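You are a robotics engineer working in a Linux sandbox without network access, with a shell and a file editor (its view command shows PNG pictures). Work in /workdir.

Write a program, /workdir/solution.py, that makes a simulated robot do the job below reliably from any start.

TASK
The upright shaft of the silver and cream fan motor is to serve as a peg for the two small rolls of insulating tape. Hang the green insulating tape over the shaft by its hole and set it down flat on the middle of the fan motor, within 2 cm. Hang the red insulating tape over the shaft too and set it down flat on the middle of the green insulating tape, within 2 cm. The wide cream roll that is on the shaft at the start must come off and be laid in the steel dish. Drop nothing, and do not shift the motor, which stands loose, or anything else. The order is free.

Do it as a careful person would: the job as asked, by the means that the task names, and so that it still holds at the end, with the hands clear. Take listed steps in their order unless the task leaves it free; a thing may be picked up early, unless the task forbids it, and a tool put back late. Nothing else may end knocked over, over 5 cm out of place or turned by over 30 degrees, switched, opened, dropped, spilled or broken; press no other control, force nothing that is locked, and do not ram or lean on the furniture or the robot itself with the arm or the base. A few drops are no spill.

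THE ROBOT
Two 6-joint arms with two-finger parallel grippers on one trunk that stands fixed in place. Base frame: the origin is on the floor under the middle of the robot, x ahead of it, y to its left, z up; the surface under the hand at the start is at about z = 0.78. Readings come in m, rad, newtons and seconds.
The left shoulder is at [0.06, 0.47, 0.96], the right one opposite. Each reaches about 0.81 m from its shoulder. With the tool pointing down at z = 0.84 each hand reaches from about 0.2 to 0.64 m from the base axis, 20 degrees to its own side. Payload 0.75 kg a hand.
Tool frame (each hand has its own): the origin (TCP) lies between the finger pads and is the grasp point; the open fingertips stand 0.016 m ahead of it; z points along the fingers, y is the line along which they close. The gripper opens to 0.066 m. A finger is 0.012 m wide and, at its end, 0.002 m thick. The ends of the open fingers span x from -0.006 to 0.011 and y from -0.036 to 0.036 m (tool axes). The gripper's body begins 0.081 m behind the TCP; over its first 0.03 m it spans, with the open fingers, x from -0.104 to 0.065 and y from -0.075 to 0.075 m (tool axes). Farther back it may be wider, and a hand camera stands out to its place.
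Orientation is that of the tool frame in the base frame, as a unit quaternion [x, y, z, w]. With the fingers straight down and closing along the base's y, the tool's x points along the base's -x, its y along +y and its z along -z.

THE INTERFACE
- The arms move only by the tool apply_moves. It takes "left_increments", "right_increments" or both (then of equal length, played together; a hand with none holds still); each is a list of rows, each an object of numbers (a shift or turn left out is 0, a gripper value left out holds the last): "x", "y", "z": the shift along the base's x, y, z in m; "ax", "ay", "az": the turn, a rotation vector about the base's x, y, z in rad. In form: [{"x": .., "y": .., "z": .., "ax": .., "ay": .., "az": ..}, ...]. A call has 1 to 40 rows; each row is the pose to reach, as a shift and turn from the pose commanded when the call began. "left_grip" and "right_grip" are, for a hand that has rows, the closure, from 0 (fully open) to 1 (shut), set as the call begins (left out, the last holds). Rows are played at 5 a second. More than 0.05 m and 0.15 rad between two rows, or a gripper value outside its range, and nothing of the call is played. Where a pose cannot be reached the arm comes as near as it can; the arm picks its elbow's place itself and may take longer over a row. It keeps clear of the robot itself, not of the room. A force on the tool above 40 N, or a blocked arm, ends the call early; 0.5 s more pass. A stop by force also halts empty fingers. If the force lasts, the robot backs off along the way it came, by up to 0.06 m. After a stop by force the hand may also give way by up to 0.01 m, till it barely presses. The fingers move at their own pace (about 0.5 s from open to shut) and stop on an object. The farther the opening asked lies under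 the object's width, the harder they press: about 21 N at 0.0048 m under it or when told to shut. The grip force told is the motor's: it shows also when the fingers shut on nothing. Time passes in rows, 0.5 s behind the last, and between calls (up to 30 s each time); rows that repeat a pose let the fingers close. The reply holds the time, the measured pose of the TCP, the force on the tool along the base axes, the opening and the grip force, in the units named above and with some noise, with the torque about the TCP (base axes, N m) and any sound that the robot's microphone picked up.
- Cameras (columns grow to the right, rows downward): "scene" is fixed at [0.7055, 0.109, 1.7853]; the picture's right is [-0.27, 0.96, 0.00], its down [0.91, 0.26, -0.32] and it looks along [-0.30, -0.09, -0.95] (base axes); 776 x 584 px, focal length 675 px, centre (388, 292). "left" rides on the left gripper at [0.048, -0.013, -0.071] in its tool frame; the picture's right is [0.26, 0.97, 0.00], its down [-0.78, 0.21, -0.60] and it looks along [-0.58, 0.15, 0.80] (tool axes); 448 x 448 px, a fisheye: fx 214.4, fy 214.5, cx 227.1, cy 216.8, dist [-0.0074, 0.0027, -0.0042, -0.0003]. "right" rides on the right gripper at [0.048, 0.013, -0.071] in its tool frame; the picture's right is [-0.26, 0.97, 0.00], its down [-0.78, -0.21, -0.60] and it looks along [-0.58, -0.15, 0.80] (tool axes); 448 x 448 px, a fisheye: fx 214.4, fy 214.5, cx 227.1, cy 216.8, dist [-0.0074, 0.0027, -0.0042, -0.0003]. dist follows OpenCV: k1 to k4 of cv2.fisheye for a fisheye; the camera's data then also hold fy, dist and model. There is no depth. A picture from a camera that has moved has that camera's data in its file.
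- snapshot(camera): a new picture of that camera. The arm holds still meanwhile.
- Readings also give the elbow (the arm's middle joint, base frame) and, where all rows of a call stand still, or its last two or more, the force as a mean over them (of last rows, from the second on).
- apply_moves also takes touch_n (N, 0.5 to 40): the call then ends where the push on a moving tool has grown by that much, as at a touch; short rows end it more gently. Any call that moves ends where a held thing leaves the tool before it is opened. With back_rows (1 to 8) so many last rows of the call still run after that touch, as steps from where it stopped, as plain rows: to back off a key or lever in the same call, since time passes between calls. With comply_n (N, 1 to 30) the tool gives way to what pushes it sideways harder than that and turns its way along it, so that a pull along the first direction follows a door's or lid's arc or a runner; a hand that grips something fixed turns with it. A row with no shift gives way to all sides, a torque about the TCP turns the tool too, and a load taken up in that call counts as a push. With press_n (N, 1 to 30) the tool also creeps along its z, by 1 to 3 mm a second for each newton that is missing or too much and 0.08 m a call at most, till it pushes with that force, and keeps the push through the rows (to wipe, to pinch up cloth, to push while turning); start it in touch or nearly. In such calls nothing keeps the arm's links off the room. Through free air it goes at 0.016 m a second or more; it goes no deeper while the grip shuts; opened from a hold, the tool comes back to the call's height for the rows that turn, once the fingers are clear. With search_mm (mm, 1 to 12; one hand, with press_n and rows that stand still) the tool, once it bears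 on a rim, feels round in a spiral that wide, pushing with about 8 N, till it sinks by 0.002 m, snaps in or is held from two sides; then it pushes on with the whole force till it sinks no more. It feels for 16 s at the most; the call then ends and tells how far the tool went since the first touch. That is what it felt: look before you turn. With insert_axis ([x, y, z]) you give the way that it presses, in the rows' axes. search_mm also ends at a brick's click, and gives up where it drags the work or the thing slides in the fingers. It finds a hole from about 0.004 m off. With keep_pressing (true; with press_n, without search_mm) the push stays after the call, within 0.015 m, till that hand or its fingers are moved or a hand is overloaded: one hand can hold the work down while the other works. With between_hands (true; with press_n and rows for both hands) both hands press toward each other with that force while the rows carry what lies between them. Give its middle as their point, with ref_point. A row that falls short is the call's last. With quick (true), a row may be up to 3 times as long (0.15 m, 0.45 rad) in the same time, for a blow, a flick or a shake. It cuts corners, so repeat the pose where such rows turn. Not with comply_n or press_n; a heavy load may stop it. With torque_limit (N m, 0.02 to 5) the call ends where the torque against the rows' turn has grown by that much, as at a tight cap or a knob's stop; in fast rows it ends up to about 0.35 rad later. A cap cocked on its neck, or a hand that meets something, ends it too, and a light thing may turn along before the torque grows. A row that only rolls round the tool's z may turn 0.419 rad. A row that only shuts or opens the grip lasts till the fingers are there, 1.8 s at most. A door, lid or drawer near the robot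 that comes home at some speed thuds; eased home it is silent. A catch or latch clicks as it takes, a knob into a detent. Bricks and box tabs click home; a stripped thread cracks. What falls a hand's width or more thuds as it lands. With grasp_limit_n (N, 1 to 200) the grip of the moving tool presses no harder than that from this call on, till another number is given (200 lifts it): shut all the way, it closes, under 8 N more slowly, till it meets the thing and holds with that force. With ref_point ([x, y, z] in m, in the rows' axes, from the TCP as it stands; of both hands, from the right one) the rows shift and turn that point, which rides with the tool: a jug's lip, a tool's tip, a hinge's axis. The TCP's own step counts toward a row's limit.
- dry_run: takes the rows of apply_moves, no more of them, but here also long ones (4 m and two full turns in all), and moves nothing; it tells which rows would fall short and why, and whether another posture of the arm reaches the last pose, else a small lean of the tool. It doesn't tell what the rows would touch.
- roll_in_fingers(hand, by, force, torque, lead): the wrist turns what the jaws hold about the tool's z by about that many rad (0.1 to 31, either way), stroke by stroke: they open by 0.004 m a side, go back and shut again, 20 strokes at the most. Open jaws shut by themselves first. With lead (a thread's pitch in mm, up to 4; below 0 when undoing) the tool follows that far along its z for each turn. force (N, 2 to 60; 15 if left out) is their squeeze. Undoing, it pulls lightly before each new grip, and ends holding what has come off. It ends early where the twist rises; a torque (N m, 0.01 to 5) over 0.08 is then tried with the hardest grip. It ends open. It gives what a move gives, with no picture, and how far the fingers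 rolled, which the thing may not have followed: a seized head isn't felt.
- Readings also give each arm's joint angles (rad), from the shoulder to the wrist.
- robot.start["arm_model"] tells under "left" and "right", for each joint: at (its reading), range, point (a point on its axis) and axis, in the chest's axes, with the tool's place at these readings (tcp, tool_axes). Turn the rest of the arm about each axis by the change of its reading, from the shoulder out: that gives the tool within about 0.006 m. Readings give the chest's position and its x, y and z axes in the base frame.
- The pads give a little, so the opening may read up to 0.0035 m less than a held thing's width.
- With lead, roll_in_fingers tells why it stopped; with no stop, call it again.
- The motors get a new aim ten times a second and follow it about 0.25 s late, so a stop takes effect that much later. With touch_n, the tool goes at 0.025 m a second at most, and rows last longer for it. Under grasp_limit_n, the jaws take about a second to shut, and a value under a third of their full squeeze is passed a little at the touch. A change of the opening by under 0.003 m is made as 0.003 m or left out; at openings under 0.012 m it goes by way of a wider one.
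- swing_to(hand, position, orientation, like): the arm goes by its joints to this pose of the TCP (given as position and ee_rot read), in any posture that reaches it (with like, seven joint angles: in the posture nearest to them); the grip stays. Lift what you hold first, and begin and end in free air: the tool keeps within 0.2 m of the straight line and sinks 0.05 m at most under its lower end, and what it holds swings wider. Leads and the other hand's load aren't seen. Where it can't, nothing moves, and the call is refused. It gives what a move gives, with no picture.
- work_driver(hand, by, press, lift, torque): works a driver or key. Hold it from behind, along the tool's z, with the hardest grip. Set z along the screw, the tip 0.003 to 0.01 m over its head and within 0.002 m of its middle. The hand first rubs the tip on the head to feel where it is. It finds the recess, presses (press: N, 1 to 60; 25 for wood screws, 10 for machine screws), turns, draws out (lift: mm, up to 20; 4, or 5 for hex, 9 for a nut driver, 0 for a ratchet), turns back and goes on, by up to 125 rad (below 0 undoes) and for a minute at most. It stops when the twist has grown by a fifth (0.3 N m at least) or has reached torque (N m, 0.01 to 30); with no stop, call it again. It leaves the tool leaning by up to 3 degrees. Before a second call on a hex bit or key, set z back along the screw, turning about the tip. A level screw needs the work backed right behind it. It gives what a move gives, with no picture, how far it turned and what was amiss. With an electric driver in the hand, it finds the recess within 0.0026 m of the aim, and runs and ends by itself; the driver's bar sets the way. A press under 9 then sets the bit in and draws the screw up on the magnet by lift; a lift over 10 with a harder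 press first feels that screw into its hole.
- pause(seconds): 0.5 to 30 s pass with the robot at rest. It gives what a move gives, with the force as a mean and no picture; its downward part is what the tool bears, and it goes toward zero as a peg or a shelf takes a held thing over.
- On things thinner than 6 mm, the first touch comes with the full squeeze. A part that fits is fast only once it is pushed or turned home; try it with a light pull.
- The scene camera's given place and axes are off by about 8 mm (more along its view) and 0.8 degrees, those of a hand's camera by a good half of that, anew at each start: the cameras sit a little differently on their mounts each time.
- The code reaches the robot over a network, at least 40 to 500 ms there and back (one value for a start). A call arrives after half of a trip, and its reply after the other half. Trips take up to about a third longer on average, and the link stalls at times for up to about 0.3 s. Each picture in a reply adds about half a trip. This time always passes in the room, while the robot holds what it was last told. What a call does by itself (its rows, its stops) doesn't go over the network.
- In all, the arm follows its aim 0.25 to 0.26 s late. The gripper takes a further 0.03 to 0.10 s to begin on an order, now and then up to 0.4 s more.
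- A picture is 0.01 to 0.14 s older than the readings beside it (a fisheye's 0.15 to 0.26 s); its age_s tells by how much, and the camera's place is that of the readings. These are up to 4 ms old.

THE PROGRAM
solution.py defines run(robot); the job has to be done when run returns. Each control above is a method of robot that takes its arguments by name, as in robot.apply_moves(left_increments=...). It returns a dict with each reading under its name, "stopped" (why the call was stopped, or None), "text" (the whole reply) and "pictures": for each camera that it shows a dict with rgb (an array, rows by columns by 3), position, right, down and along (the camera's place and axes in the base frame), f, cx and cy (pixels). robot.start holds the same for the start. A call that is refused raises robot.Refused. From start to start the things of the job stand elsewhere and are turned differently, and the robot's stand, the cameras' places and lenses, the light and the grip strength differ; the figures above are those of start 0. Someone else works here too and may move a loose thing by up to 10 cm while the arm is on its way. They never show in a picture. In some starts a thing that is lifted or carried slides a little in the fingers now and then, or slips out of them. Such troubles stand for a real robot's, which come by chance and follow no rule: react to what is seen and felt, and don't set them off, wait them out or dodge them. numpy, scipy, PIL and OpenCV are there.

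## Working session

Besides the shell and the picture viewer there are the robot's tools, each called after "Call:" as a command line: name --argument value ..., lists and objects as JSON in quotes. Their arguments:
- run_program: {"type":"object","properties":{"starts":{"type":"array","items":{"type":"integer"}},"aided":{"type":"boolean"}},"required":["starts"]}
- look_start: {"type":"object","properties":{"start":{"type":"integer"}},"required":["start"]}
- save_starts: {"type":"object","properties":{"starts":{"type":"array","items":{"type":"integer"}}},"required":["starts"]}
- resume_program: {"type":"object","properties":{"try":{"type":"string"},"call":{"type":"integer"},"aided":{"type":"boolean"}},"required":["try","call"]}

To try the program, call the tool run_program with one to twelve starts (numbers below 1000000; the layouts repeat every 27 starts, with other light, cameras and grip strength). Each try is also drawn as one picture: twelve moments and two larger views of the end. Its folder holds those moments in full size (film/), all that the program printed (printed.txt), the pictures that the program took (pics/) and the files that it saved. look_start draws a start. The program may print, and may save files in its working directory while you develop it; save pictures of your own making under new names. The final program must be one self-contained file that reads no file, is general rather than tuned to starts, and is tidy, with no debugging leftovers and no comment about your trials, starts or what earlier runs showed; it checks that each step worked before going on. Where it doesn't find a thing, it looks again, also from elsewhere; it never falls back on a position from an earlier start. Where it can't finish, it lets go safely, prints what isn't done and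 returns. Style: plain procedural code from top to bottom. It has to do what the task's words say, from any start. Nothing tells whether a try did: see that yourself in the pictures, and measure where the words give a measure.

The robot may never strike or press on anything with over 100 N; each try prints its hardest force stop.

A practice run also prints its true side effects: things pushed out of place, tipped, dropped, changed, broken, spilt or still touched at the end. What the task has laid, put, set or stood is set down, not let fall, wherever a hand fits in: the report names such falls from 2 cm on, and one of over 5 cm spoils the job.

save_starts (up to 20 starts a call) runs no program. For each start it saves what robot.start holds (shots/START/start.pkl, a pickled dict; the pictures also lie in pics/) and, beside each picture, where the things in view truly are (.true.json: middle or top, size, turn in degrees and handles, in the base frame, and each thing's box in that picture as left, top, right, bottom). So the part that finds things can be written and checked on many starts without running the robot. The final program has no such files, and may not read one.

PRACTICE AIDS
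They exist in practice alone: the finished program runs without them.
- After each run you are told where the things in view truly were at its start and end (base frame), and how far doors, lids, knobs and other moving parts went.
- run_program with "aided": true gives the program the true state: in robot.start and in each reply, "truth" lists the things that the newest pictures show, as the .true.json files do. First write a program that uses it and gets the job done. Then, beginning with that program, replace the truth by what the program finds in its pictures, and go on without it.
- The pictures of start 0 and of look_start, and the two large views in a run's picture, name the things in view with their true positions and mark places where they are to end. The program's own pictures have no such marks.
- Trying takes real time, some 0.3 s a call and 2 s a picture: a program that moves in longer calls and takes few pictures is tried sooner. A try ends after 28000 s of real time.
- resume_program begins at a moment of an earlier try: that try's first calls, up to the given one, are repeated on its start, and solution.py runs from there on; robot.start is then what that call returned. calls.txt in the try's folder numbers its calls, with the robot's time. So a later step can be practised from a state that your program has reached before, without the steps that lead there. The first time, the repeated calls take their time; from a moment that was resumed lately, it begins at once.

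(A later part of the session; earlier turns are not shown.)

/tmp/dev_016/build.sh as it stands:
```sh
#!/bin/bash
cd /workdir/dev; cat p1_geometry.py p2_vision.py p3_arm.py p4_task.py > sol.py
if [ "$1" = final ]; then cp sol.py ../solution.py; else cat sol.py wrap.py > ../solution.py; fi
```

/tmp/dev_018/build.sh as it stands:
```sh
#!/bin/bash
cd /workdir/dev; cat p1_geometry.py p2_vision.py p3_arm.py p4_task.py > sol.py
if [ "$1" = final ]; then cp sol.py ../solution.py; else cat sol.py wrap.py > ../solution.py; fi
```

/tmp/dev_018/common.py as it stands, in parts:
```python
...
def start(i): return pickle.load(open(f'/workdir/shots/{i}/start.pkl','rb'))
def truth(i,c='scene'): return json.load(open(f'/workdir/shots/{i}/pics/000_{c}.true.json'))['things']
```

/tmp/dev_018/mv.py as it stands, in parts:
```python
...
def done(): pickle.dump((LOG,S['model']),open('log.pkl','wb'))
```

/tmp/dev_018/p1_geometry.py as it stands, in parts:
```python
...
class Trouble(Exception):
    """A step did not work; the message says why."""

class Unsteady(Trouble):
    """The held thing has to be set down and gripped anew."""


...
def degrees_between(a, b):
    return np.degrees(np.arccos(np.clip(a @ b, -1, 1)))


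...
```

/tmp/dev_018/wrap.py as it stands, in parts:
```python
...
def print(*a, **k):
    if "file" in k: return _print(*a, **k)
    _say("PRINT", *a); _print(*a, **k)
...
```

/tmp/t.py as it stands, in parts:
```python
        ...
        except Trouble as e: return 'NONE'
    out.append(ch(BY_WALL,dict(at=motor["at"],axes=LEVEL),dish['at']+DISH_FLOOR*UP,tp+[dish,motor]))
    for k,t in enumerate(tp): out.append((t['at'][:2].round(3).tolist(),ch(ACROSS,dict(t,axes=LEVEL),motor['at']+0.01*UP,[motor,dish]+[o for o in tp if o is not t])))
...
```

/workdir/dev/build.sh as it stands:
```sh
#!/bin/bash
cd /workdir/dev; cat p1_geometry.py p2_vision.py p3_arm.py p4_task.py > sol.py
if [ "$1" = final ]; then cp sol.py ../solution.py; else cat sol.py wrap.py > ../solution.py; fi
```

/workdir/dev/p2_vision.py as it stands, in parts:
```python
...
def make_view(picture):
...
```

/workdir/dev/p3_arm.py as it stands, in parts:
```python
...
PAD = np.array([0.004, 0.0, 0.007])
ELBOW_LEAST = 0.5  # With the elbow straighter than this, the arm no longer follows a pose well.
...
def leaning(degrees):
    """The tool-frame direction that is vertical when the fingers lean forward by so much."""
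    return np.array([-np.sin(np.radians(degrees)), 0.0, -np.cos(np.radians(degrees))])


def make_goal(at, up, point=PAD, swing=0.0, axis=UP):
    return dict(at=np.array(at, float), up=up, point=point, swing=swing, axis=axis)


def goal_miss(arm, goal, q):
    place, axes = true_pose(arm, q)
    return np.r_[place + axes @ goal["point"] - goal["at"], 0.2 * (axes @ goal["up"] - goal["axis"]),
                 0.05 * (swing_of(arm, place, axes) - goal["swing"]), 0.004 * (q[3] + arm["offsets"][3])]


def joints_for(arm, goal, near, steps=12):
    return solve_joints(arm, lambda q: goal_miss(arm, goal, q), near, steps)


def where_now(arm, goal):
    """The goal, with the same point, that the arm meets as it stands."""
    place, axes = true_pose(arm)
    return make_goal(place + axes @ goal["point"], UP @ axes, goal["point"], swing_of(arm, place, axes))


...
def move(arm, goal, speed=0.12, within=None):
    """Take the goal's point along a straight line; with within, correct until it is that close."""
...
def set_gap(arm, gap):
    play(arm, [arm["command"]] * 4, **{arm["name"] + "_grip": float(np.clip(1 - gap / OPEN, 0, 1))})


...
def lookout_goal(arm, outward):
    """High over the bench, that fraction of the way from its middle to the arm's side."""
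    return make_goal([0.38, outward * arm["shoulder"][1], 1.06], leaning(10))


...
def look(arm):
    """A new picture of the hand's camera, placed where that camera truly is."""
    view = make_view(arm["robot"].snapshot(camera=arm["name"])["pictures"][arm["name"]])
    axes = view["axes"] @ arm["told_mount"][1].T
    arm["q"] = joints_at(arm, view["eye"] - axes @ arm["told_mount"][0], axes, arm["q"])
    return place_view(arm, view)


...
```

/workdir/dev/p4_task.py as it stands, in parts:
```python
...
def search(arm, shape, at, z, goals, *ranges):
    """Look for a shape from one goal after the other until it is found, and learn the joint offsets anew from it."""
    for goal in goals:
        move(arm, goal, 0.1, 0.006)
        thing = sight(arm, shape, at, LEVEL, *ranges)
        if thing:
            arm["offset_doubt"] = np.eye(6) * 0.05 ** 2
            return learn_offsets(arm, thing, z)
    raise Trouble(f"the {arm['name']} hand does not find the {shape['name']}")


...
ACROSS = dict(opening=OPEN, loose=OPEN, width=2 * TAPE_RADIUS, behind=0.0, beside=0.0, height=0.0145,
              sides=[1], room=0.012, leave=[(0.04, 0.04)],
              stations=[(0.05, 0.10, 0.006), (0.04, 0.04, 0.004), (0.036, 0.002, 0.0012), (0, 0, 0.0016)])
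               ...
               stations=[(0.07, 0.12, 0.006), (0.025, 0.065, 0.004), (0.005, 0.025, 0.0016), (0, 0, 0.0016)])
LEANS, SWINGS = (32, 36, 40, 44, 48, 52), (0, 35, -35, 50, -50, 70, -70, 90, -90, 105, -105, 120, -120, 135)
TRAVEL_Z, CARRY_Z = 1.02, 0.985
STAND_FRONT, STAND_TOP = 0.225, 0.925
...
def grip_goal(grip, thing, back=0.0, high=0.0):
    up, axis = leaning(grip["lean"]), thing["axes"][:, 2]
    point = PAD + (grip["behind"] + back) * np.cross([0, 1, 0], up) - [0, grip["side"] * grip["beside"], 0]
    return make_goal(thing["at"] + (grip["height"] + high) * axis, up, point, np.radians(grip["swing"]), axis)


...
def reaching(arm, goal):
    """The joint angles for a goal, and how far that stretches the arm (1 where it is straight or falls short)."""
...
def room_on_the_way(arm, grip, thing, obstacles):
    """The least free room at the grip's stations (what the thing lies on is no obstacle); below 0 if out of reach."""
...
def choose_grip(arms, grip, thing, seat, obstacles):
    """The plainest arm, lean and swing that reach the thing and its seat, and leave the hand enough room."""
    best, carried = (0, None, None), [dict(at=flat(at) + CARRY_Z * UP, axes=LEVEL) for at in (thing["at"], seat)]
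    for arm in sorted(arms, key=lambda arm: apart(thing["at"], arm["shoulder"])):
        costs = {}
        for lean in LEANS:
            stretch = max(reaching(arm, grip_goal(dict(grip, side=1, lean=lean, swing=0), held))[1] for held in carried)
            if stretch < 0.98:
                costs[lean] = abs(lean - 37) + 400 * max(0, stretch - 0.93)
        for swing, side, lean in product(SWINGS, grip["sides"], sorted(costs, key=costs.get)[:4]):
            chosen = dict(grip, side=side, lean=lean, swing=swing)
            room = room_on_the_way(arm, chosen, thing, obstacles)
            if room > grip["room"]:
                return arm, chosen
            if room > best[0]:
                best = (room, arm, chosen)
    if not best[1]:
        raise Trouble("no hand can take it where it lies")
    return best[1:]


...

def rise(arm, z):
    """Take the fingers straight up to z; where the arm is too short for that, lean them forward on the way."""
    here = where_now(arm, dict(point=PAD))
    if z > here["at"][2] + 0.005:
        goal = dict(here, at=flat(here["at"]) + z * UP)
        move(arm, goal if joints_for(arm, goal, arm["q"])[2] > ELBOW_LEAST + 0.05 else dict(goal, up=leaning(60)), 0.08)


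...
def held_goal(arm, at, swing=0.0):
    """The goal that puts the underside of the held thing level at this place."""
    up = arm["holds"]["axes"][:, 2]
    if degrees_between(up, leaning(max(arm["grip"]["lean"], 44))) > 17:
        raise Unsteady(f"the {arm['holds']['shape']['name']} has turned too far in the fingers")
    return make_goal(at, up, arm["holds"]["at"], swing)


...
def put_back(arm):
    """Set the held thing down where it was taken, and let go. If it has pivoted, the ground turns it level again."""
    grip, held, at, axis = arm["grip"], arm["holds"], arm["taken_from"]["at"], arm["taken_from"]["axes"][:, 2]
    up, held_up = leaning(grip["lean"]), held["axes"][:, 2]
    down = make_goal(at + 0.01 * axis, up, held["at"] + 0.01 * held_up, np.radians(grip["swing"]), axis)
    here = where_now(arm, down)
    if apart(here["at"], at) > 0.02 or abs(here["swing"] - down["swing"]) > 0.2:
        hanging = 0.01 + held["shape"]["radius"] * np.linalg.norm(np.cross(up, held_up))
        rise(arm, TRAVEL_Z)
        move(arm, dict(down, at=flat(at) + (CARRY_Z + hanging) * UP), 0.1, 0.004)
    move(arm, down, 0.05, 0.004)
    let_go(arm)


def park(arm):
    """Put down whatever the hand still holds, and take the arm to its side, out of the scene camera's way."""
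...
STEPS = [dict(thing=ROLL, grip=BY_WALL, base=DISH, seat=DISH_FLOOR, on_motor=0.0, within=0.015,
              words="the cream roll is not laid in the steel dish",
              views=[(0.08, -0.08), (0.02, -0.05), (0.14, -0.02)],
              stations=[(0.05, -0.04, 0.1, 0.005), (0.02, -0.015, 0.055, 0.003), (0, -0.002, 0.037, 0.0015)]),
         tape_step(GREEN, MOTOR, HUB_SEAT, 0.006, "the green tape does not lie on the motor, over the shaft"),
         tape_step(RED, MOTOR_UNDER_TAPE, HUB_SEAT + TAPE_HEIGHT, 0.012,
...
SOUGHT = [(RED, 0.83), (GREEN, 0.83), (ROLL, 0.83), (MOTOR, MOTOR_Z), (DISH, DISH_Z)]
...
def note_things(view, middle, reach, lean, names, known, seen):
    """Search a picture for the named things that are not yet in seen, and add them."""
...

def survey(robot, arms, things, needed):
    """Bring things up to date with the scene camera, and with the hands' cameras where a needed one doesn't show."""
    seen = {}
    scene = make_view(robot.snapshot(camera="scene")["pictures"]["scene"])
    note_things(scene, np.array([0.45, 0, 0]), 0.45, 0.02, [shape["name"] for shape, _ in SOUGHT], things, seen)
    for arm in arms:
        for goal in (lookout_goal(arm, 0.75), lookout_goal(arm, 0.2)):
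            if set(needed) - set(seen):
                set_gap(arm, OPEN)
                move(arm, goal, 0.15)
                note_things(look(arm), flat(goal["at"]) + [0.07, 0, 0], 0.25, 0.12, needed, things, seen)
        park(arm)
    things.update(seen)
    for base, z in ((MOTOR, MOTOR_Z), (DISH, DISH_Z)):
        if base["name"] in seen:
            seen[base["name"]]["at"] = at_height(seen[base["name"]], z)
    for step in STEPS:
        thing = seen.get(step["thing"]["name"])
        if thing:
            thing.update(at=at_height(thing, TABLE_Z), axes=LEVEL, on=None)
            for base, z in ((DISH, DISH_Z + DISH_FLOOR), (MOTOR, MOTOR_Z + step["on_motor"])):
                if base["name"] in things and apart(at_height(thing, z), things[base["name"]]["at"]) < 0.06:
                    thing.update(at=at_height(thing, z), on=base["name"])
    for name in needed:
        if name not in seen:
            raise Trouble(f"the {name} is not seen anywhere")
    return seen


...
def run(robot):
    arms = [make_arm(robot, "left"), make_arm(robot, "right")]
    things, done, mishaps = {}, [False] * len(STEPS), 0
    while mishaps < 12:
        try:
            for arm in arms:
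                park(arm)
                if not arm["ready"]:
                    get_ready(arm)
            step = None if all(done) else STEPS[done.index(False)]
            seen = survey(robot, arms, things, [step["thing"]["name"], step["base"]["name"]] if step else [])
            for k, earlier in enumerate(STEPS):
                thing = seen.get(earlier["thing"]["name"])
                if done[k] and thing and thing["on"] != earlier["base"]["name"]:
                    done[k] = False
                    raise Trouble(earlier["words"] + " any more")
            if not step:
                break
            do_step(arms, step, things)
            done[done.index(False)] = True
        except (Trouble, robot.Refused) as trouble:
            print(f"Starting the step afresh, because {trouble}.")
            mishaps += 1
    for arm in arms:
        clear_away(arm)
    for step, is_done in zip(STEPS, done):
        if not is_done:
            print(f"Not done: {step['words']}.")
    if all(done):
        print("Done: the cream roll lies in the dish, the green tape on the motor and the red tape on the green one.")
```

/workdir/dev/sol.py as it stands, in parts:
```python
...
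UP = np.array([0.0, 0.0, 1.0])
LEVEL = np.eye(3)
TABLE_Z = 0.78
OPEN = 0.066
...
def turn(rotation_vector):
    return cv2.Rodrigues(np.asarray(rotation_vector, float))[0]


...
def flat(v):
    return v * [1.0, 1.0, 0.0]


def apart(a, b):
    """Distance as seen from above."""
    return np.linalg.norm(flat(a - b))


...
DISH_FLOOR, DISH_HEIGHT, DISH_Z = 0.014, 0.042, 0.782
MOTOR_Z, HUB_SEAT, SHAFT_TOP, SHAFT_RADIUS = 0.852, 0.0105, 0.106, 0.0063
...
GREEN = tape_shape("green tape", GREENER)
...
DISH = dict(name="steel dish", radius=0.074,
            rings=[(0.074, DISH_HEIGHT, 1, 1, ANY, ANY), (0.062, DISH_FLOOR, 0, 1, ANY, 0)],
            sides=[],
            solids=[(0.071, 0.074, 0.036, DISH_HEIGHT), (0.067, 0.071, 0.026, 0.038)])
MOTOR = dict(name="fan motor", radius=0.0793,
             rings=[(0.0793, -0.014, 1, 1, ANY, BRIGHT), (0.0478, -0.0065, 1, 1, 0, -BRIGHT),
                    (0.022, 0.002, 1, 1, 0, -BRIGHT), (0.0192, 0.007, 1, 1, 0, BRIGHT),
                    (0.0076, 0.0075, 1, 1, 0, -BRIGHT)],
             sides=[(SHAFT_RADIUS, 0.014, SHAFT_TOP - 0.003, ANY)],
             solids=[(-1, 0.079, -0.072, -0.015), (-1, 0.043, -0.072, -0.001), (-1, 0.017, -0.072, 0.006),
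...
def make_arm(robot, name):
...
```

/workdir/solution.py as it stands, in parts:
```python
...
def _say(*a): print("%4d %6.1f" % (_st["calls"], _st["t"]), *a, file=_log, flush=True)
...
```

```bash
cd /workdir; cp -r dev /tmp/dev_022; python - <<'EOF'
def sub(p, a, b):
    s=open(p).read(); assert s.count(a)==1, (p,a); open(p,'w').write(s.replace(a,b))
p='dev/p4_task.py'
sub(p,'''            stretch = max(reaching(arm, grip_goal(dict(grip, side=1, lean=lean, swing=0), held))[1] for held in carried)
            if stretch < 0.98:
                costs[lean] = abs(lean - 37) + 400 * max(0, stretch - 0.93)
''','''            tilted = dict(grip, side=1, lean=lean + 6, swing=0)  # While it is carried, a thing may tilt a little.
            stretch = max(reaching(arm, grip_goal(tilted, held))[1] for held in carried)
            if stretch < 0.98:
                costs[lean] = abs(lean - 37) + 400 * max(0, stretch - 0.9)
''')
sub(p,'''def rise(arm, z):
    """Take the fingers straight up to z; where the arm is too short for that, lean them forward on the way."""
    here = where_now(arm, dict(point=PAD))
    if z > here["at"][2] + 0.005:
        goal = dict(here, at=flat(here["at"]) + z * UP)
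        move(arm, goal if joints_for(arm, goal, arm["q"])[2] > ELBOW_LEAST + 0.05 else dict(goal, up=leaning(60)), 0.08)
''','''def within_reach(arm, goal, most=10):
    """The goal; where the arm is too short for it, with the fingers leaning farther forward, by most degrees at most."""
    for degrees in range(0, most + 1, 2):
        eased = dict(goal, up=turn([0, np.radians(degrees), 0]) @ goal["up"])
        q = joints_for(arm, eased, arm["q"])
        if q[2] > ELBOW_LEAST + 0.1 and np.linalg.norm(goal_miss(arm, eased, q)[:6]) < 0.002:
            break
    return eased


def rise(arm, z):
    here = where_now(arm, dict(point=PAD))
    if z > here["at"][2] + 0.005:
        move(arm, within_reach(arm, dict(here, at=flat(here["at"]) + z * UP), 24), 0.08)
''')
sub(p,'''    return make_goal(at, up, arm["holds"]["at"], swing)
''','''    return within_reach(arm, make_goal(at, up, arm["holds"]["at"], swing))
''')
sub(p,'''        move(arm, dict(down, at=flat(at) + (CARRY_Z + hanging) * UP), 0.1, 0.004)
''','''        move(arm, within_reach(arm, dict(down, at=flat(at) + (CARRY_Z + hanging) * UP)), 0.1, 0.004)
''')
EOF
dev/build.sh; python /tmp/t.py 2>&1 | cut -c1-170
```

```text
0 [0.45 0.05] [('l', 36, 0, 1, 7), ([0.425, -0.264], ('r', 40, 0, 1, 24)), ([0.5, -0.122], ('r', 40, 0, 1, 17))] 0.4
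1 [0.45 0.05] [('l', 36, 0, 1, 7), ([0.309, -0.15], ('r', 40, 70, 1, 19)), ([0.504, -0.106], ('r', 40, 0, 1, 34))] 0.7
2 [0.45 0.05] [('l', 36, 0, 1, 7), ([0.312, -0.182], ('r', 40, 70, 1, 13)), ([0.498, -0.158], ('r', 40, 0, 1, 39))] 0.6
3 [0.45 0.05] [('l', 36, 0, 1, 7), ([0.368, -0.218], ('r', 40, 35, 1, 15)), ([0.471, -0.124], ('r', 36, 0, 1, 16))] 0.5
4 [0.4  0.05] [('l', 36, 0, 1, 7), ([0.365, -0.246], ('r', 32, 35, 1, 15)), ([0.453, -0.088], ('r', 36, 0, 1, 18))] 0.5
5 [0.5  0.05] [('l', 36, 0, 1, 7), ([0.426, -0.237], ('r', 44, 0, 1, 17)), ([0.543, -0.088], ('r', 48, 0, 1, 12))] 0.4
6 [0.45 0.1 ] [('l', 36, 0, 1, 7), ([0.328, -0.064], ('r', 48, 50, 1, 21)), ([0.495, -0.043], ('r', 48, 0, 1, 30))] 0.6
7 [0.45 0.1 ] [('l', 36, 0, 1, 7), ([0.347, -0.116], ('r', 40, 35, 1, 13)), ([0.497, -0.082], ('r', 48, 0, 1, 12))] 0.6
8 [0.45 0.05] [('l', 36, 0, 1, 7), ([0.375, -0.136], ('r', 36, 0, 1, 12)), ([0.485, -0.079], ('r', 40, 35, 1, 17))] 0.5
9 [0.45 0.05] [('l', 36, 0, 1, 7), ([0.341, -0.175], ('r', 40, 50, 1, 13)), ([0.505, -0.095], ('r', 40, 0, 1, 19))] 0.6
10 [0.45 0.  ] [('l', 36, 0, 1, 7), ([0.384, -0.31], ('r', 32, 0, 1, 12)), ([0.486, -0.134], ('r', 40, 0, 1, 12))] 0.6
11 [0.45 0.05] [('l', 36, 0, 1, 7), ([0.375, -0.148], ('r', 40, 35, 1, 33)), ([0.489, -0.091], ('r', 36, 0, 1, 15))] 0.5
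12 [0.4  0.05] [('l', 36, 0, 1, 7), ([0.265, -0.228], ('r', 44, 120, 1, 13)), ([0.422, -0.159], ('r', 36, 0, 1, 22))] 0.9
13 [0.45 0.1 ] [('l', 36, 0, 1, 7), ([0.326, -0.185], ('r', 48, 70, 1, 20)), ([0.503, -0.067], ('r', 48, 0, 1, 30))] 0.7
14 [0.4 0. ] [('l', 36, 0, 1, 7), ([0.328, -0.287], ('r', 36, 90, 1, 30)), ([0.445, -0.18], ('r', 36, 0, 1, 16))] 0.8
15 [0.5  0.05] [('l', 36, 0, 1, 7), ([0.382, -0.186], ('r', 48, 35, 1, 27)), ([0.556, -0.123], ('r', 44, 0, 1, 16))] 0.5
16 [0.5  0.05] [('l', 36, 0, 1, 7), ([0.373, -0.159], ('r', 48, 35, 1, 23)), ([0.547, -0.127], ('r', 48, 0, 1, 18))] 0.4
17 [0.45 0.  ] [('l', 36, 0, 1, 7), ([0.388, -0.159], ('r', 36, 0, 1, 23)), ([0.496, -0.14], ('r', 36, 0, 1, 14))] 0.5
18 [0.45 0.1 ] [('l', 36, 0, 1, 7), ([0.385, -0.147], ('r', 40, 0, 1, 13)), ([0.491, -0.079], ('r', 44, 35, 1, 15))] 0.6
19 [0.45 0.  ] [('l', 36, 0, 1, 7), ([0.395, -0.232], ('r', 36, 0, 1, 20)), ([0.489, -0.147], ('r', 36, 0, 1, 14))] 0.3
20 [0.5 0.1] [('l', 36, 0, 1, 7), ([0.445, -0.117], ('r', 52, 0, 1, 35)), ([0.535, -0.061], ('r', 48, 70, 1, 12))] 0.9
21 [0.45 0.1 ] [('l', 36, 0, 1, 7), ([0.383, -0.186], ('r', 48, 35, 1, 28)), ([0.488, -0.051], ('r', 40, 35, 1, 17))] 0.6
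22 [0.45 0.1 ] [('l', 36, 0, 1, 7), ([0.362, -0.125], ('r', 48, 35, 1, 20)), ([0.472, -0.103], ('r', 48, 35, 1, 12))] 0.6
23 [0.5 0. ] [('l', 36, 0, 1, 7), ([0.399, -0.232], ('r', 36, 0, 1, 23)), ([0.529, -0.206], ('r', 36, 0, 1, 16))] 0.8
24 [0.4  0.05] [('l', 36, 0, 1, 7), ([0.377, -0.273], ('r', 36, 35, 1, 19)), ([0.423, -0.163], ('r', 36, 0, 1, 16))] 0.5
25 [0.5 0.1] [('l', 36, 0, 1, 7), ([0.441, -0.127], ('r', 52, 0, 1, 30)), ([0.542, -0.047], ('r', 48, 50, 1, 13))] 0.7
26 [0.5  0.05] [('l', 36, 0, 1, 7), ([0.388, -0.161], ('r', 40, 0, 1, 13)), ([0.551, -0.099], ('r', 40, 0, 1, 16))] 0.5
```

```bash
cd /workdir; python - <<'EOF'
def sub(p, a, b):
    s=open(p).read(); assert s.count(a)==1, (p,a); open(p,'w').write(s.replace(a,b))
p='dev/p4_task.py'
sub(p,'''    """The plainest arm, lean and swing that reach the thing and its seat, and leave the hand enough room."""
''','''    """The plainest arm, lean and swing that reach the thing and its seat, and leave the hand enough room.

    Only where none does, the thing may be carried a little tilted, which lets the arm reach farther."""
''')
sub(p,'''    for arm in sorted(arms, key=lambda arm: apart(thing["at"], arm["shoulder"])):
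''','''    for tilt, arm in product((0, 6), sorted(arms, key=lambda arm: apart(thing["at"], arm["shoulder"]))):
''')
sub(p,'''            tilted = dict(grip, side=1, lean=lean + 6, swing=0)  # While it is carried, a thing may tilt a little.
            stretch = max(reaching(arm, grip_goal(tilted, held))[1] for held in carried)
            if stretch < 0.98:
                costs[lean] = abs(lean - 37) + 400 * max(0, stretch - 0.9)
''','''            carrying = dict(grip, side=1, lean=lean + tilt, swing=0)
            stretch = max(reaching(arm, grip_goal(carrying, held))[1] for held in carried)
            if stretch < 0.98:
                costs[lean] = abs(lean - 37) + 400 * max(0, stretch - 0.93 + 0.008 * tilt)
''')
EOF
dev/build.sh
cat > /tmp/mc.py <<'EOF'
import sys,time; sys.path.insert(0,'/workdir/dev')
import common, sol
from sol import *
np.set_printoptions(precision=3,suppress=True,linewidth=200)
mode=sys.argv[1]; rng=np.random.default_rng(int(sys.argv[2])); N=int(sys.argv[3]); bad=0; tot=0; tight=0
for i in (range(27) if len(sys.argv)<5 else eval(sys.argv[4])):
    class R: start=common.start(i)
    arms=[make_arm(R,'left'),make_arm(R,'right')]
    T=common.truth(i); g=lambda n:[np.array(o['centre']) for o in T if o['name']==n]
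    tapes=sorted(g('insulating tape'),key=lambda p:p[0])
    for n in range(N):
        e=flat(rng.normal(0,0.011,3)); j=lambda:flat(rng.normal(0,0.002,3))
        motor=dict(shape=MOTOR,at=flat(g('ceiling fan motor')[0])+MOTOR_Z*UP+e); dish=dict(shape=DISH,at=flat([np.array(o.get('centre',o.get('top'))) for o in T if 'dish' in o['name']][0])+DISH_Z*UP+e)
        tp=[dict(shape=GREEN,at=flat(t)+TABLE_Z*UP+e+j(),axes=LEVEL) for t in tapes]
        k=n%2
        if mode=='moved':
            while True:
                a=rng.uniform(0,6.283); p=tp[k]['at']+rng.uniform(0.04,0.1)*np.array([np.cos(a),np.sin(a),0])
                if apart(p,motor['at'])>0.125 and apart(p,tp[1-k]['at'])>0.075 and p[0]>0.262: break
            tp[k]['at']=p
        obs=[motor,dish]+([tp[1]] if k==0 else [])
        tot+=1
        try:
            arm,grip=choose_grip(arms,ACROSS,tp[k],motor['at']+0.01*UP,obs); room=room_on_the_way(arm,grip,tp[k],obs)
            if room<0.008: tight+=1; print(i,k,'motor',motor['at'][:2],'tape',tp[k]['at'][:2],'other',tp[1-k]['at'][:2],arm['name'],grip['lean'],grip['swing'],'room %.1f'%(room*1000),flush=True)
        except Trouble: bad+=1; print(i,k,'motor',motor['at'][:2],'tape',tp[k]['at'][:2],'other',tp[1-k]['at'][:2],'NONE',flush=True)
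print(mode,'total',tot,'tight',tight,'none',bad)
EOF
(OMP_NUM_THREADS=1 timeout 560 python /tmp/mc.py still 1 30 "[20,25,6,21,18,12,1,13]" > /tmp/mc1.txt &  OMP_NUM_THREADS=1 timeout 560 python /tmp/mc.py moved 2 20 > /tmp/mc2.txt; wait); cat /tmp/mc1.txt /tmp/mc2.txt
```

```text
12 0 motor [0.383 0.045] tape [ 0.25  -0.235] other [ 0.406 -0.165] right 44 135 room 3.7
12 0 motor [0.393 0.057] tape [ 0.252 -0.219] other [ 0.416 -0.15 ] right 44 135 room 6.3
12 0 motor [0.389 0.05 ] tape [ 0.251 -0.231] other [ 0.411 -0.159] right 44 135 room 4.8
12 0 motor [0.378 0.041] tape [ 0.243 -0.239] other [ 0.401 -0.166] NONE
12 0 motor [0.387 0.047] tape [ 0.251 -0.231] other [ 0.409 -0.159] right 44 135 room 4.7
still total 240 tight 4 none 1
25 1 motor [0.515 0.101] tape [0.628 0.021] other [ 0.457 -0.128] NONE
25 1 motor [0.508 0.127] tape [ 0.652 -0.025] other [ 0.448 -0.098] NONE
26 1 motor [0.505 0.046] tape [ 0.638 -0.043] other [ 0.392 -0.164] NONE
moved total 540 tight 0 none 3
```

```bash
cd /workdir; python - <<'EOF'
def sub(p, a, b):
    s=open(p).read(); assert s.count(a)==1, (p,a); open(p,'w').write(s.replace(a,b))
p='dev/p4_task.py'
sub(p,'''LEANS, SWINGS = (32, 36, 40, 44, 48, 52), (0, 35, -35, 50, -50, 70, -70, 90, -90, 105, -105, 120, -120, 135)
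''','''LEANS = (32, 36, 40, 44, 48, 52)
SWINGS = (0, 35, -35, 50, -50, 70, -70, 90, -90, 105, -105, 120, -120, 135, 18, -18)
''')
sub(p,'''def survey(robot, arms, things, needed):
    """Bring things up to date with the scene camera, and with the hands' cameras where a needed one doesn't show."""
    seen = {}
    scene = make_view(robot.snapshot(camera="scene")["pictures"]["scene"])
    note_things(scene, np.array([0.45, 0, 0]), 0.45, 0.02, [shape["name"] for shape, _ in SOUGHT], things, seen)
    for arm in arms:
        for goal in (lookout_goal(arm, 0.75), lookout_goal(arm, 0.2)):
            if set(needed) - set(seen):
                set_gap(arm, OPEN)
                move(arm, goal, 0.15)
                note_things(look(arm), flat(goal["at"]) + [0.07, 0, 0], 0.25, 0.12, needed, things, seen)
        park(arm)
    things.update(seen)
''','''def survey(robot, arms, things, needed, in_doubt):
    """Bring things up to date with the scene camera.

    The hands' cameras seek the needed things that don't show there, or all of them if that view is in doubt."""
    seen = {}
    scene = make_view(robot.snapshot(camera="scene")["pictures"]["scene"])
    note_things(scene, np.array([0.45, 0, 0]), 0.45, 0.02, [shape["name"] for shape, _ in SOUGHT], things, seen)
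    sure = {name: thing for name, thing in seen.items() if not (in_doubt and name in needed)}
    for arm in arms:
        for goal in (lookout_goal(arm, 0.75), lookout_goal(arm, 0.2)):
            if set(needed) - set(sure):
                set_gap(arm, OPEN)
                move(arm, goal, 0.15)
                note_things(look(arm), flat(goal["at"]) + [0.07, 0, 0], 0.25, 0.12, needed, things, sure)
        park(arm)
    seen.update(sure)
    things.update(seen)
''')
sub(p,'''    things, done, mishaps = {}, [False] * len(STEPS), 0
    while mishaps < 12:
''','''    things, done, mishaps = {}, [False] * len(STEPS), []
    while len(mishaps) < 12:
''')
sub(p,'''            seen = survey(robot, arms, things, [step["thing"]["name"], step["base"]["name"]] if step else [])
''','''            needed = [step["thing"]["name"], step["base"]["name"]] if step else []
            seen = survey(robot, arms, things, needed, in_doubt=mishaps and mishaps.count(mishaps[-1]) % 2 == 0)
''')
sub(p,'''            mishaps += 1
''','''            mishaps.append(str(trouble))
''')
EOF
sed -n '/^def run/,$p' dev/p4_task.py
```

```text
def run(robot):
    arms = [make_arm(robot, "left"), make_arm(robot, "right")]
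    things, done, mishaps = {}, [False] * len(STEPS), []
    while len(mishaps) < 12:
        try:
            for arm in arms:
                park(arm)
                if not arm["ready"]:
                    get_ready(arm)
            step = None if all(done) else STEPS[done.index(False)]
            needed = [step["thing"]["name"], step["base"]["name"]] if step else []
            seen = survey(robot, arms, things, needed, in_doubt=mishaps and mishaps.count(mishaps[-1]) % 2 == 0)
            for k, earlier in enumerate(STEPS):
                thing = seen.get(earlier["thing"]["name"])
                if done[k] and thing and thing["on"] != earlier["base"]["name"]:
                    done[k] = False
                    raise Trouble(earlier["words"] + " any more")
            if not step:
                break
            do_step(arms, step, things)
            done[done.index(False)] = True
        except (Trouble, robot.Refused) as trouble:
            print(f"Starting the step afresh, because {trouble}.")
            mishaps.append(str(trouble))
    for arm in arms:
        clear_away(arm)
    for step, is_done in zip(STEPS, done):
        if not is_done:
            print(f"Not done: {step['words']}.")
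    if all(done):
        print("Done: the cream roll lies in the dish, the green tape on the motor and the red tape on the green one.")
```

```bash
cd /workdir; python - <<'EOF'
def sub(p, a, b):
    s=open(p).read(); assert s.count(a)==1, (p,a); open(p,'w').write(s.replace(a,b))
sub('dev/p1_geometry.py','''class Unsteady(Trouble):
''','''class Misjudged(Trouble):
    """A thing is not where it was taken to be, or cannot be gripped there."""


class Unsteady(Trouble):
''')
sub('dev/p3_arm.py','''raise Trouble(f"the {arm['name']} hand does not find''','''raise Misjudged(f"the {arm['name']} hand does not find''')
p='dev/p4_task.py'
sub(p,'''raise Trouble("no hand can take it where it lies")''','''raise Misjudged(f"no hand can take the {thing['shape']['name']} where it lies")''')
sub(p,'''    things, done, mishaps = {}, [False] * len(STEPS), []
    while len(mishaps) < 12:
''','''    things, done, mishaps, misjudged = {}, [False] * len(STEPS), 0, 0
    while mishaps < 12:
''')
sub(p,'''in_doubt=mishaps and mishaps.count(mishaps[-1]) % 2 == 0)''','''in_doubt=misjudged > 0 and misjudged % 2 == 0)''')
sub(p,'''            done[done.index(False)] = True
''','''            done[done.index(False)], misjudged = True, 0
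''')
sub(p,'''            mishaps.append(str(trouble))
''','''            mishaps, misjudged = mishaps + 1, misjudged + 1 if isinstance(trouble, Misjudged) else 0
''')
EOF
dev/build.sh; sed -i 's/dict(at=motor\["at"\],axes=LEVEL)/dict(at=motor["at"],axes=LEVEL,shape=ROLL)/' /tmp/t.py
OMP_NUM_THREADS=1 timeout 500 python /tmp/mc.py moved 2 60 "[20,25,26,15]" > /tmp/mc2.txt & OMP_NUM_THREADS=1 timeout 500 python /tmp/mc.py moved 3 40 "[5,16,12,1,6,13,21]" > /tmp/mc1.txt; wait; cat /tmp/mc1.txt /tmp/mc2.txt; cat dev/fault_check.py
```

```text
5 1 motor [0.52  0.049] tape [ 0.634 -0.025] other [ 0.446 -0.242] NONE
moved total 280 tight 0 none 1
25 1 motor [0.5   0.098] tape [0.604 0.004] other [ 0.437 -0.128] right 52 18 room 1.4
moved total 240 tight 1 none 0


# ---- fault injection: the first check of each step reports failure
_lies, _failed = lies_right, set()
def lies_right(arm, step, base):
    r = _lies(arm, step, base); _say("LIES", r)
    if step["words"] not in _failed:
        _failed.add(step["words"]); return False
    return rTraceback (most recent call last):
  File "<stdin>", line 10, in <module>
  File "<stdin>", line 2, in sub
AssertionError: ('dev/p3_arm.py', 'raise Trouble(f"the {arm[\'name\']} hand does not find')
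```

```bash
cd /workdir; python - <<'EOF'
def sub(p, a, b):
    s=open(p).read(); assert s.count(a)==1, (p,a); open(p,'w').write(s.replace(a,b))
p='dev/p4_task.py'
sub(p,'''raise Trouble(f"the {arm['name']} hand does not find''','''raise Misjudged(f"the {arm['name']} hand does not find''')
sub(p,'''raise Trouble("no hand can take it where it lies")''','''raise Misjudged(f"no hand can take the {thing['shape']['name']} where it lies")''')
sub(p,'''    things, done, mishaps = {}, [False] * len(STEPS), []
    while len(mishaps) < 12:
''','''    things, done, mishaps, misjudged = {}, [False] * len(STEPS), 0, 0
    while mishaps < 12:
''')
sub(p,'''in_doubt=mishaps and mishaps.count(mishaps[-1]) % 2 == 0)''','''in_doubt=misjudged > 0 and misjudged % 2 == 0)''')
sub(p,'''            done[done.index(False)] = True
''','''            done[done.index(False)], misjudged = True, 0
''')
sub(p,'''            mishaps.append(str(trouble))
''','''            mishaps += 1
            misjudged = misjudged + 1 if isinstance(trouble, Misjudged) else 0
''')
EOF
grep -c "class Misjudged" dev/p1_geometry.py
cat > dev/fault_doubt.py <<'EOF'


# ---- fault injection: planning fails twice for the green tape and for the roll; the right hand has to tilt early
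_cg, _fails = choose_grip, {}
def choose_grip(arms, grip, thing, *a):
    name = thing["shape"]["name"]
    if name != "red tape" and len(arms) == 2 and _fails.get(name, 0) < 2:
        _fails[name] = _fails.get(name, 0) + 1
        raise Misjudged("injected")
    return _cg(arms, grip, thing, *a)
_wr = within_reach
def within_reach(arm, goal, most=10):
    r = _wr(arm, goal, most); d = degrees_between(r["up"], goal["up"])
    if d > 0.5: _say("  EASED %.0f" % d)
    return r
EOF
dev/build.sh; cat dev/fault_doubt.py >> solution.py; python -c "import ast;ast.parse(open('solution.py').read())"
```

```text
1
```

Call:
run_program --starts '[79,74,66]' --aided true

```text
start 79: the program ran to its end; ended at 286 s after 157 calls; force stops 0; side effects: none; picture: runs/023_start79/film.png
truly, at the start (base frame, m): masking tape middle [0.5, 0.1, 0.864], turned -90.0 degrees; screw dish top [0.668, 0.324, 0.796], turned -22.0 degrees; insulating tape middle [0.441, -0.127, 0.789], turned -39.0 degrees; ceiling fan motor middle [0.5, 0.1, 0.821], turned -90.0 degrees; insulating tape middle [0.542, -0.047, 0.789], turned -80.0 degrees; fan motor shaft middle [0.5, 0.1, 0.911], turned to -0.0 degrees (shut 0.0, open 360.0); steel parts dish middle [0.668, 0.324, 0.803], turned -22.0 degrees
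truly, at the end (base frame, m): masking tape middle [0.666, 0.324, 0.808], turned -70.0 degrees; screw dish top [0.668, 0.325, 0.796], turned -23.0 degrees; insulating tape middle [0.501, 0.102, 0.872], turned -29.0 degrees; ceiling fan motor middle [0.5, 0.1, 0.821], turned -90.0 degrees; insulating tape middle [0.502, 0.101, 0.891], turned -70.0 degrees; test socket switch middle [0.673, -0.673, 0.834], turned to -9.0 degrees (shut -9.0, open 9.0); steel parts dish middle [0.668, 0.325, 0.803], turned -23.0 degrees; router supply switch middle [0.673, -0.735, 0.834], turned to -9.0 degrees (shut -9.0, open 9.0)
truly, parts that move: fan motor shaft turns from 0 (shut) to 360 (open) degrees: -0 at the start, -0 to -0 on the way, 0 at the end; test socket switch turns from -9 (shut) to 9 (open) degrees: -9 at the start, -9 to -9 on the way, -9 at the end; router supply switch turns from -9 (shut) to 9 (open) degrees: -9 at the start, -9 to -9 on the way, -9 at the end; steel terminal screw turns from 0 (shut) to 1080 (open) degrees: 0 at the start, 0 to 0 on the way, 0 at the end; brass terminal screw turns from 0 (shut) to 1080 (open) degrees: 360 at the start, 360 to 360 on the way, 360 at the end; skirt's neutral contact slides from 0 (shut) to 2 (open) mm: -0 at the start, -0 to -0 on the way, -0 at the end; bit case lid turns from 0 (shut) to 165 (open) degrees: -0 at the start, -0 to -0 on the way, -0 at the end; pliers handle turns from 0 (shut) to 32 (open) degrees: 0 at the start, 0 to 0 on the way, 0 at the end
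Starting the step afresh, because injected.
Starting the step afresh, because injected.
Starting the step afresh, because injected.
Starting the step afresh, because injected.
Done: the cream roll lies in the dish, the green tape on the motor and the red tape on the green one.

start 74: the program ran to its end; ended at 259 s after 159 calls; force stops 0; side effects: none; picture: runs/023_start74/film.png
truly, at the start (base frame, m): masking tape middle [0.5, 0.1, 0.864], turned -90.0 degrees; screw dish top [0.64, 0.37, 0.796], turned -173.0 degrees; insulating tape middle [0.445, -0.117, 0.789], turned -81.0 degrees; ceiling fan motor middle [0.5, 0.1, 0.821], turned -90.0 degrees; insulating tape middle [0.535, -0.061, 0.789], turned 10.0 degrees; fan motor shaft middle [0.5, 0.1, 0.911], turned to -0.0 degrees (shut 0.0, open 360.0); steel parts dish middle [0.64, 0.37, 0.803], turned -173.0 degrees
truly, at the end (base frame, m): masking tape middle [0.641, 0.37, 0.808], turned -70.0 degrees; screw dish top [0.64, 0.37, 0.796], turned -173.0 degrees; insulating tape middle [0.5, 0.101, 0.872], turned -71.0 degrees; ceiling fan motor middle [0.5, 0.1, 0.821], turned -90.0 degrees; insulating tape middle [0.499, 0.101, 0.891], turned 22.0 degrees; steel parts dish middle [0.64, 0.37, 0.803], turned -173.0 degrees; test socket switch middle [0.673, -0.673, 0.834], turned to -9.0 degrees (shut -9.0, open 9.0)
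truly, parts that move: fan motor shaft turns from 0 (shut) to 360 (open) degrees: -0 at the start, -0 to -0 on the way, -0 at the end; test socket switch turns from -9 (shut) to 9 (open) degrees: -9 at the start, -9 to -9 on the way, -9 at the end; steel terminal screw turns from 0 (shut) to 1080 (open) degrees: 0 at the start, 0 to 0 on the way, 0 at the end; brass terminal screw turns from 0 (shut) to 1080 (open) degrees: 360 at the start, 360 to 360 on the way, 360 at the end; skirt's neutral contact slides from 0 (shut) to 2 (open) mm: -0 at the start, -0 to -0 on the way, -0 at the end; bit case lid turns from 0 (shut) to 165 (open) degrees: -0 at the start, -0 to -0 on the way, -0 at the end; large fibre router front antenna turns from 4 (shut) to 95 (open) degrees: 4.4 at the start, 4.4 to 4.4 on the way, 4.4 at the end; pliers handle turns from 0 (shut) to 32 (open) degrees: 0 at the start, 0 to 0 on the way, 0 at the end
Starting the step afresh, because injected.
Starting the step afresh, because injected.
Starting the step afresh, because injected.
Starting the step afresh, because injected.
Done: the cream roll lies in the dish, the green tape on the motor and the red tape on the green one.

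start 66: the program ran to its end; ended at 325 s after 152 calls; force stops 0; side effects: none; picture: runs/023_start66/film.png
truly, at the start (base frame, m): masking tape middle [0.4, 0.05, 0.864], turned -90.0 degrees; screw dish top [0.602, 0.337, 0.796], turned -2.0 degrees; insulating tape middle [0.265, -0.228, 0.789], turned -112.0 degrees; ceiling fan motor middle [0.4, 0.05, 0.821], turned -90.0 degrees; insulating tape middle [0.422, -0.159, 0.789], turned 60.0 degrees; fan motor shaft middle [0.4, 0.05, 0.911], turned to -0.0 degrees (shut 0.0, open 360.0); steel parts dish middle [0.602, 0.337, 0.803], turned -2.0 degrees
truly, at the end (base frame, m): masking tape middle [0.599, 0.335, 0.808], turned -63.0 degrees; screw dish top [0.602, 0.337, 0.796], turned -2.0 degrees; insulating tape middle [0.401, 0.05, 0.872], turned 142.0 degrees; ceiling fan motor middle [0.4, 0.05, 0.821], turned -90.0 degrees; insulating tape middle [0.402, 0.051, 0.891], turned 76.0 degrees; test socket switch middle [0.573, -0.723, 0.834], turned to -9.0 degrees (shut -9.0, open 9.0); steel parts dish middle [0.602, 0.337, 0.803], turned -2.0 degrees; router supply switch middle [0.573, -0.785, 0.834], turned to -9.0 degrees (shut -9.0, open 9.0)
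truly, parts that move: fan motor shaft turns from 0 (shut) to 360 (open) degrees: -0 at the start, -0 to -0 on the way, -0 at the end; test socket switch turns from -9 (shut) to 9 (open) degrees: -9 at the start, -9 to -9 on the way, -9 at the end; router supply switch turns from -9 (shut) to 9 (open) degrees: -9 at the start, -9 to -9 on the way, -9 at the end; brass terminal screw turns from 0 (shut) to 1080 (open) degrees: 360 at the start, 360 to 360 on the way, 360 at the end; bit case lid turns from 0 (shut) to 165 (open) degrees: -0 at the start, -0 to -0 on the way, -0 at the end; large fibre router front antenna turns from 4 (shut) to 95 (open) degrees: 4.4 at the start, 4.4 to 4.4 on the way, 4.4 at the end; pliers handle turns from 0 (shut) to 32 (open) degrees: 0 at the start, 0 to 0 on the way, 0 at the end
Starting the step afresh, because injected.
Starting the step afresh, because injected.
Starting the step afresh, because injected.
Starting the step afresh, because injected.
Done: the cream roll lies in the dish, the green tape on the motor and the red tape on the green one.
```

```bash
cd /workdir; python dev/summ.py 023 | cut -c1-300; for s in 79 74 66; do echo == $s; grep -c EASED runs/023_start$s/log.txt; grep EASED runs/023_start$s/log.txt | awk '{print $1":"$4}' | uniq | tr '\n' ' '; echo; done;  grep -v "none d  tool $" runs/023_start79/log.txt | awk '$1>=5 && $1<=16' | cut -c1-170 | tail -22
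```

```text
023_start66 152 calls [5 A: injected.] [6 A: injected.] l36/0 [56 A: injected.] [57 A: injected.] r44/135 r36/0 | low hc0.55#41 hf0.62#112 hg0.55#87 | slides 
023_start74 159 calls [5 A: injected.] [6 A: injected.] l36/0 [56 A: injected.] [57 A: injected.] r52/0 r52/0 | low hf0.51#103 hg0.52#84 ss0.60#52 | slides 
023_start79 157 calls [5 A: injected.] [6 A: injected.] l36/0 [54 A: injected.] [55 A: injected.] r52/0 r52/0 | low hc0.52#50 hg0.51#97 hr0.54#141 | slides 
== 79
1
131:2 
== 74
0

== 66
0

   6    6.2   #10 find steel dish m0.85 at [669.2 334.9 808.9] tilt [-0.7 -1.1] sd [1.1 0.6 2.9 0.6 0.7] d [219.2 334.9  26.9] tool 
   6    6.2   #11 find steel dish m0.84 at [669.  334.8 809.4] tilt [-0.6 -1.1] sd [1.1 0.6 2.8 0.6 0.7] d [-0.2 -0.1  0.6] tool 
   6    6.2 PRINT Starting the step afresh, because injected.
   7    6.2   #12 find red tape m0.91 at [549.5 -36.6 776.7] tilt [ 0.5 -0.5] sd [0.8 1.1 4.7 0.9 0.9] d [ 99.5 -36.6 -53.3] tool 
   7    6.2   #13 find green tape m0.93 at [ 446.5 -115.   784.3] tilt [ 0.1 -0.1] sd [0.4 1.5 4.6 0.9 0.9] d [  -3.5 -115.   -45.7] tool 
   7    6.2   #14 find cream roll m0.90 at [505.8 113.  862.6] tilt [-0.7  0.5] sd [0.5 0.4 2.4 0.9 0.9] d [ 55.8 113.   32.6] tool 
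   7    6.2   #15 find fan motor m0.93 at [506.1 112.5 859.4] tilt [-0.2  0.3] sd [0.4 0.3 3.2 0.4 0.6] d [ 56.1 112.5   7.4] tool 
   7    6.2   #16 find fan motor m0.93 at [506.1 112.6 859.5] tilt [-0.2  0.3] sd [0.4 0.3 3.2 0.4 0.6] d [-0.   0.   0.2] tool 
   7    6.2   #17 find steel dish m0.84 at [669.1 334.8 809. ] tilt [-0.6 -1.1] sd [1.1 0.6 2.9 0.6 0.7] d [219.1 334.8  27. ] tool 
   7    6.2   #18 find steel dish m0.83 at [669.  334.8 809.4] tilt [-0.6 -1.1] sd [1.1 0.6 2.9 0.6 0.7] d [-0.2 -0.1  0.5] tool 
   8   31.4 gap 0.066 -> 0.066
   9   35.5 move l [ 380.   352.5 1060. ] miss [ 3.8 12.2  1.6] [-1.1 -2.5] n 1 q [0.35, -0.17, 1.74, -0.06, 1.39, 0.06]
  10   35.5   #19 find cream roll m0.80 at [480.5 120.6 870.4] tilt [ 9.7 -4.9] sd [ 4.9 13.8 15.3  3.1  3.1] d [  30.5 -231.9   40.4] tool [-123.  -215.1  214.5]
  10   35.5   #20 find steel dish m0.88 at [650.7 314.6 777.7] tilt [1.  2.1] sd [2.4 0.6 2.1 0.6 0.6] d [200.7 -37.9  -4.3] tool [-210.    14.7  336.1]
  10   35.5   #21 find steel dish m0.88 at [651.3 314.5 777.3] tilt [0.9 2.1] sd [2.3 0.6 2.  0.6 0.6] d [-17.8 -20.3 -31.6] tool [-210.5   14.8  336.6]
  11   43.2 move l [ 383.9  364.6 1061.7] miss [-0.5 -0.2 -0.4] [-0.3  0.3] n 1 q [0.32, -0.18, 1.76, 0.0, 1.37, -0.26]
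  12   45.6 GRIP left {'lean': 36, 'swing': 0, 'side': 1} cpu 0.1
  13   49.2 move l [ 491.5  103.4 1020. ] miss [ 0.5 -0.1 -2.3] [-0.1 -0.4] n 1 q [0.62, 0.06, 1.74, -0.01, 0.72, 0.01]
  14   50.9 gap 0.036 -> 0.036
  15   52.2 move l [491.5 103.4 992. ] miss [-0.8 -1.1  4.1] [-0.   0.2] n 1 q [0.62, 0.08, 1.8, -0.0, 0.64, 0.01]
  16   52.2   #22 find cream roll m0.86 at [499.1 102.5 849.7] tilt [2.1 2.4] sd [0.4 0.4 0.5 0.5 0.5] d [ 7.6 -0.9 -2.3] tool [ 22.8 -43.4 174.5]
  16   52.2      offsets [ 0.  -0.3 -0.2 -2.3  0.1 -1.4] -> [505.2 110.5 852.2] [0.  0.1]
```

```bash
cd /workdir; cat > dev/fault_tilt.py <<'EOF'


# ---- fault injection: the arm counts as too short much earlier, so that things are carried tilted
def within_reach(arm, goal, most=10):
    for degrees in range(0, most + 1, 2):
        eased = dict(goal, up=turn([0, np.radians(degrees), 0]) @ goal["up"])
        q = joints_for(arm, eased, arm["q"])
        if q[2] > 0.96 and np.linalg.norm(goal_miss(arm, eased, q)[:6]) < 0.002:
            break
    if degrees: _say("  EASED %d" % degrees)
    return eased
EOF
dev/build.sh; cat dev/fault_tilt.py >> solution.py
```

```text
(no output)
```

Call:
run_program --starts '[52,47]' --aided true

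```text
start 52: the program ran to its end; ended at 162 s after 132 calls; force stops 0; side effects: none; picture: runs/024_start52/film.png
truly, at the start (base frame, m): masking tape middle [0.5, 0.1, 0.864], turned -90.0 degrees; screw dish top [0.668, 0.324, 0.796], turned -22.0 degrees; insulating tape middle [0.441, -0.127, 0.789], turned -39.0 degrees; ceiling fan motor middle [0.5, 0.1, 0.821], turned -90.0 degrees; insulating tape middle [0.542, -0.047, 0.789], turned -80.0 degrees; fan motor shaft middle [0.5, 0.1, 0.911], turned to -0.0 degrees (shut 0.0, open 360.0)
truly, at the end (base frame, m): masking tape middle [0.666, 0.324, 0.808], turned -73.0 degrees; screw dish top [0.668, 0.325, 0.796], turned -23.0 degrees; insulating tape middle [0.501, 0.103, 0.872], turned -29.0 degrees; ceiling fan motor middle [0.5, 0.1, 0.821], turned -90.0 degrees; insulating tape middle [0.501, 0.101, 0.891], turned -69.0 degrees; test socket switch middle [0.673, -0.673, 0.834], turned to -9.0 degrees (shut -9.0, open 9.0); steel parts dish middle [0.668, 0.325, 0.803], turned -23.0 degrees; router supply switch middle [0.673, -0.735, 0.834], turned to -9.0 degrees (shut -9.0, open 9.0)
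truly, parts that move: fan motor shaft turns from 0 (shut) to 360 (open) degrees: -0 at the start, -0 to -0 on the way, 0 at the end; test socket switch turns from -9 (shut) to 9 (open) degrees: -9 at the start, -9 to -9 on the way, -9 at the end; router supply switch turns from -9 (shut) to 9 (open) degrees: -9 at the start, -9 to -9 on the way, -9 at the end; steel terminal screw turns from 0 (shut) to 1080 (open) degrees: 0 at the start, 0 to 0 on the way, 0 at the end; brass terminal screw turns from 0 (shut) to 1080 (open) degrees: 360 at the start, 360 to 360 on the way, 360 at the end; skirt's neutral contact slides from 0 (shut) to 2 (open) mm: -0 at the start, -0 to -0 on the way, -0 at the end; bit case lid turns from 0 (shut) to 165 (open) degrees: -0 at the start, -0 to -0 on the way, -0 at the end; pliers handle turns from 0 (shut) to 32 (open) degrees: 0 at the start, 0 to 0 on the way, 0 at the end
Done: the cream roll lies in the dish, the green tape on the motor and the red tape on the green one.

start 47: the program ran to its end; ended at 169 s after 138 calls; force stops 0; side effects: none; picture: runs/024_start47/film.png
truly, at the start (base frame, m): masking tape middle [0.5, 0.1, 0.864], turned -90.0 degrees; screw dish top [0.64, 0.37, 0.796], turned -173.0 degrees; insulating tape middle [0.445, -0.117, 0.789], turned -81.0 degrees; ceiling fan motor middle [0.5, 0.1, 0.821], turned -90.0 degrees; insulating tape middle [0.535, -0.061, 0.789], turned 10.0 degrees; fan motor shaft middle [0.5, 0.1, 0.911], turned to -0.0 degrees (shut 0.0, open 360.0); steel parts dish middle [0.64, 0.37, 0.803], turned -173.0 degrees
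truly, at the end (base frame, m): masking tape middle [0.639, 0.368, 0.808], turned -68.0 degrees; screw dish top [0.64, 0.37, 0.796], turned -173.0 degrees; insulating tape middle [0.503, 0.099, 0.872], turned -71.0 degrees; ceiling fan motor middle [0.5, 0.1, 0.821], turned -90.0 degrees; insulating tape middle [0.503, 0.102, 0.891], turned 21.0 degrees; steel parts dish middle [0.64, 0.37, 0.803], turned -173.0 degrees; test socket switch middle [0.673, -0.673, 0.834], turned to -9.0 degrees (shut -9.0, open 9.0)
truly, parts that move: fan motor shaft turns from 0 (shut) to 360 (open) degrees: -0 at the start, -0 to -0 on the way, -0 at the end; test socket switch turns from -9 (shut) to 9 (open) degrees: -9 at the start, -9 to -9 on the way, -9 at the end; router supply switch turns from -9 (shut) to 9 (open) degrees: -9 at the start, -9 to -9 on the way, -9 at the end; steel terminal screw turns from 0 (shut) to 1080 (open) degrees: 0 at the start, 0 to 0 on the way, 0 at the end; bit case lid turns from 0 (shut) to 165 (open) degrees: -0 at the start, -0 to -0 on the way, -0 at the end; large fibre router front antenna turns from 4 (shut) to 95 (open) degrees: 4.4 at the start, 4.4 to 4.4 on the way, 4.4 at the end; pliers handle turns from 0 (shut) to 32 (open) degrees: 0 at the start, 0 to 0 on the way, 0 at the end
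Done: the cream roll lies in the dish, the green tape on the motor and the red tape on the green one.
```

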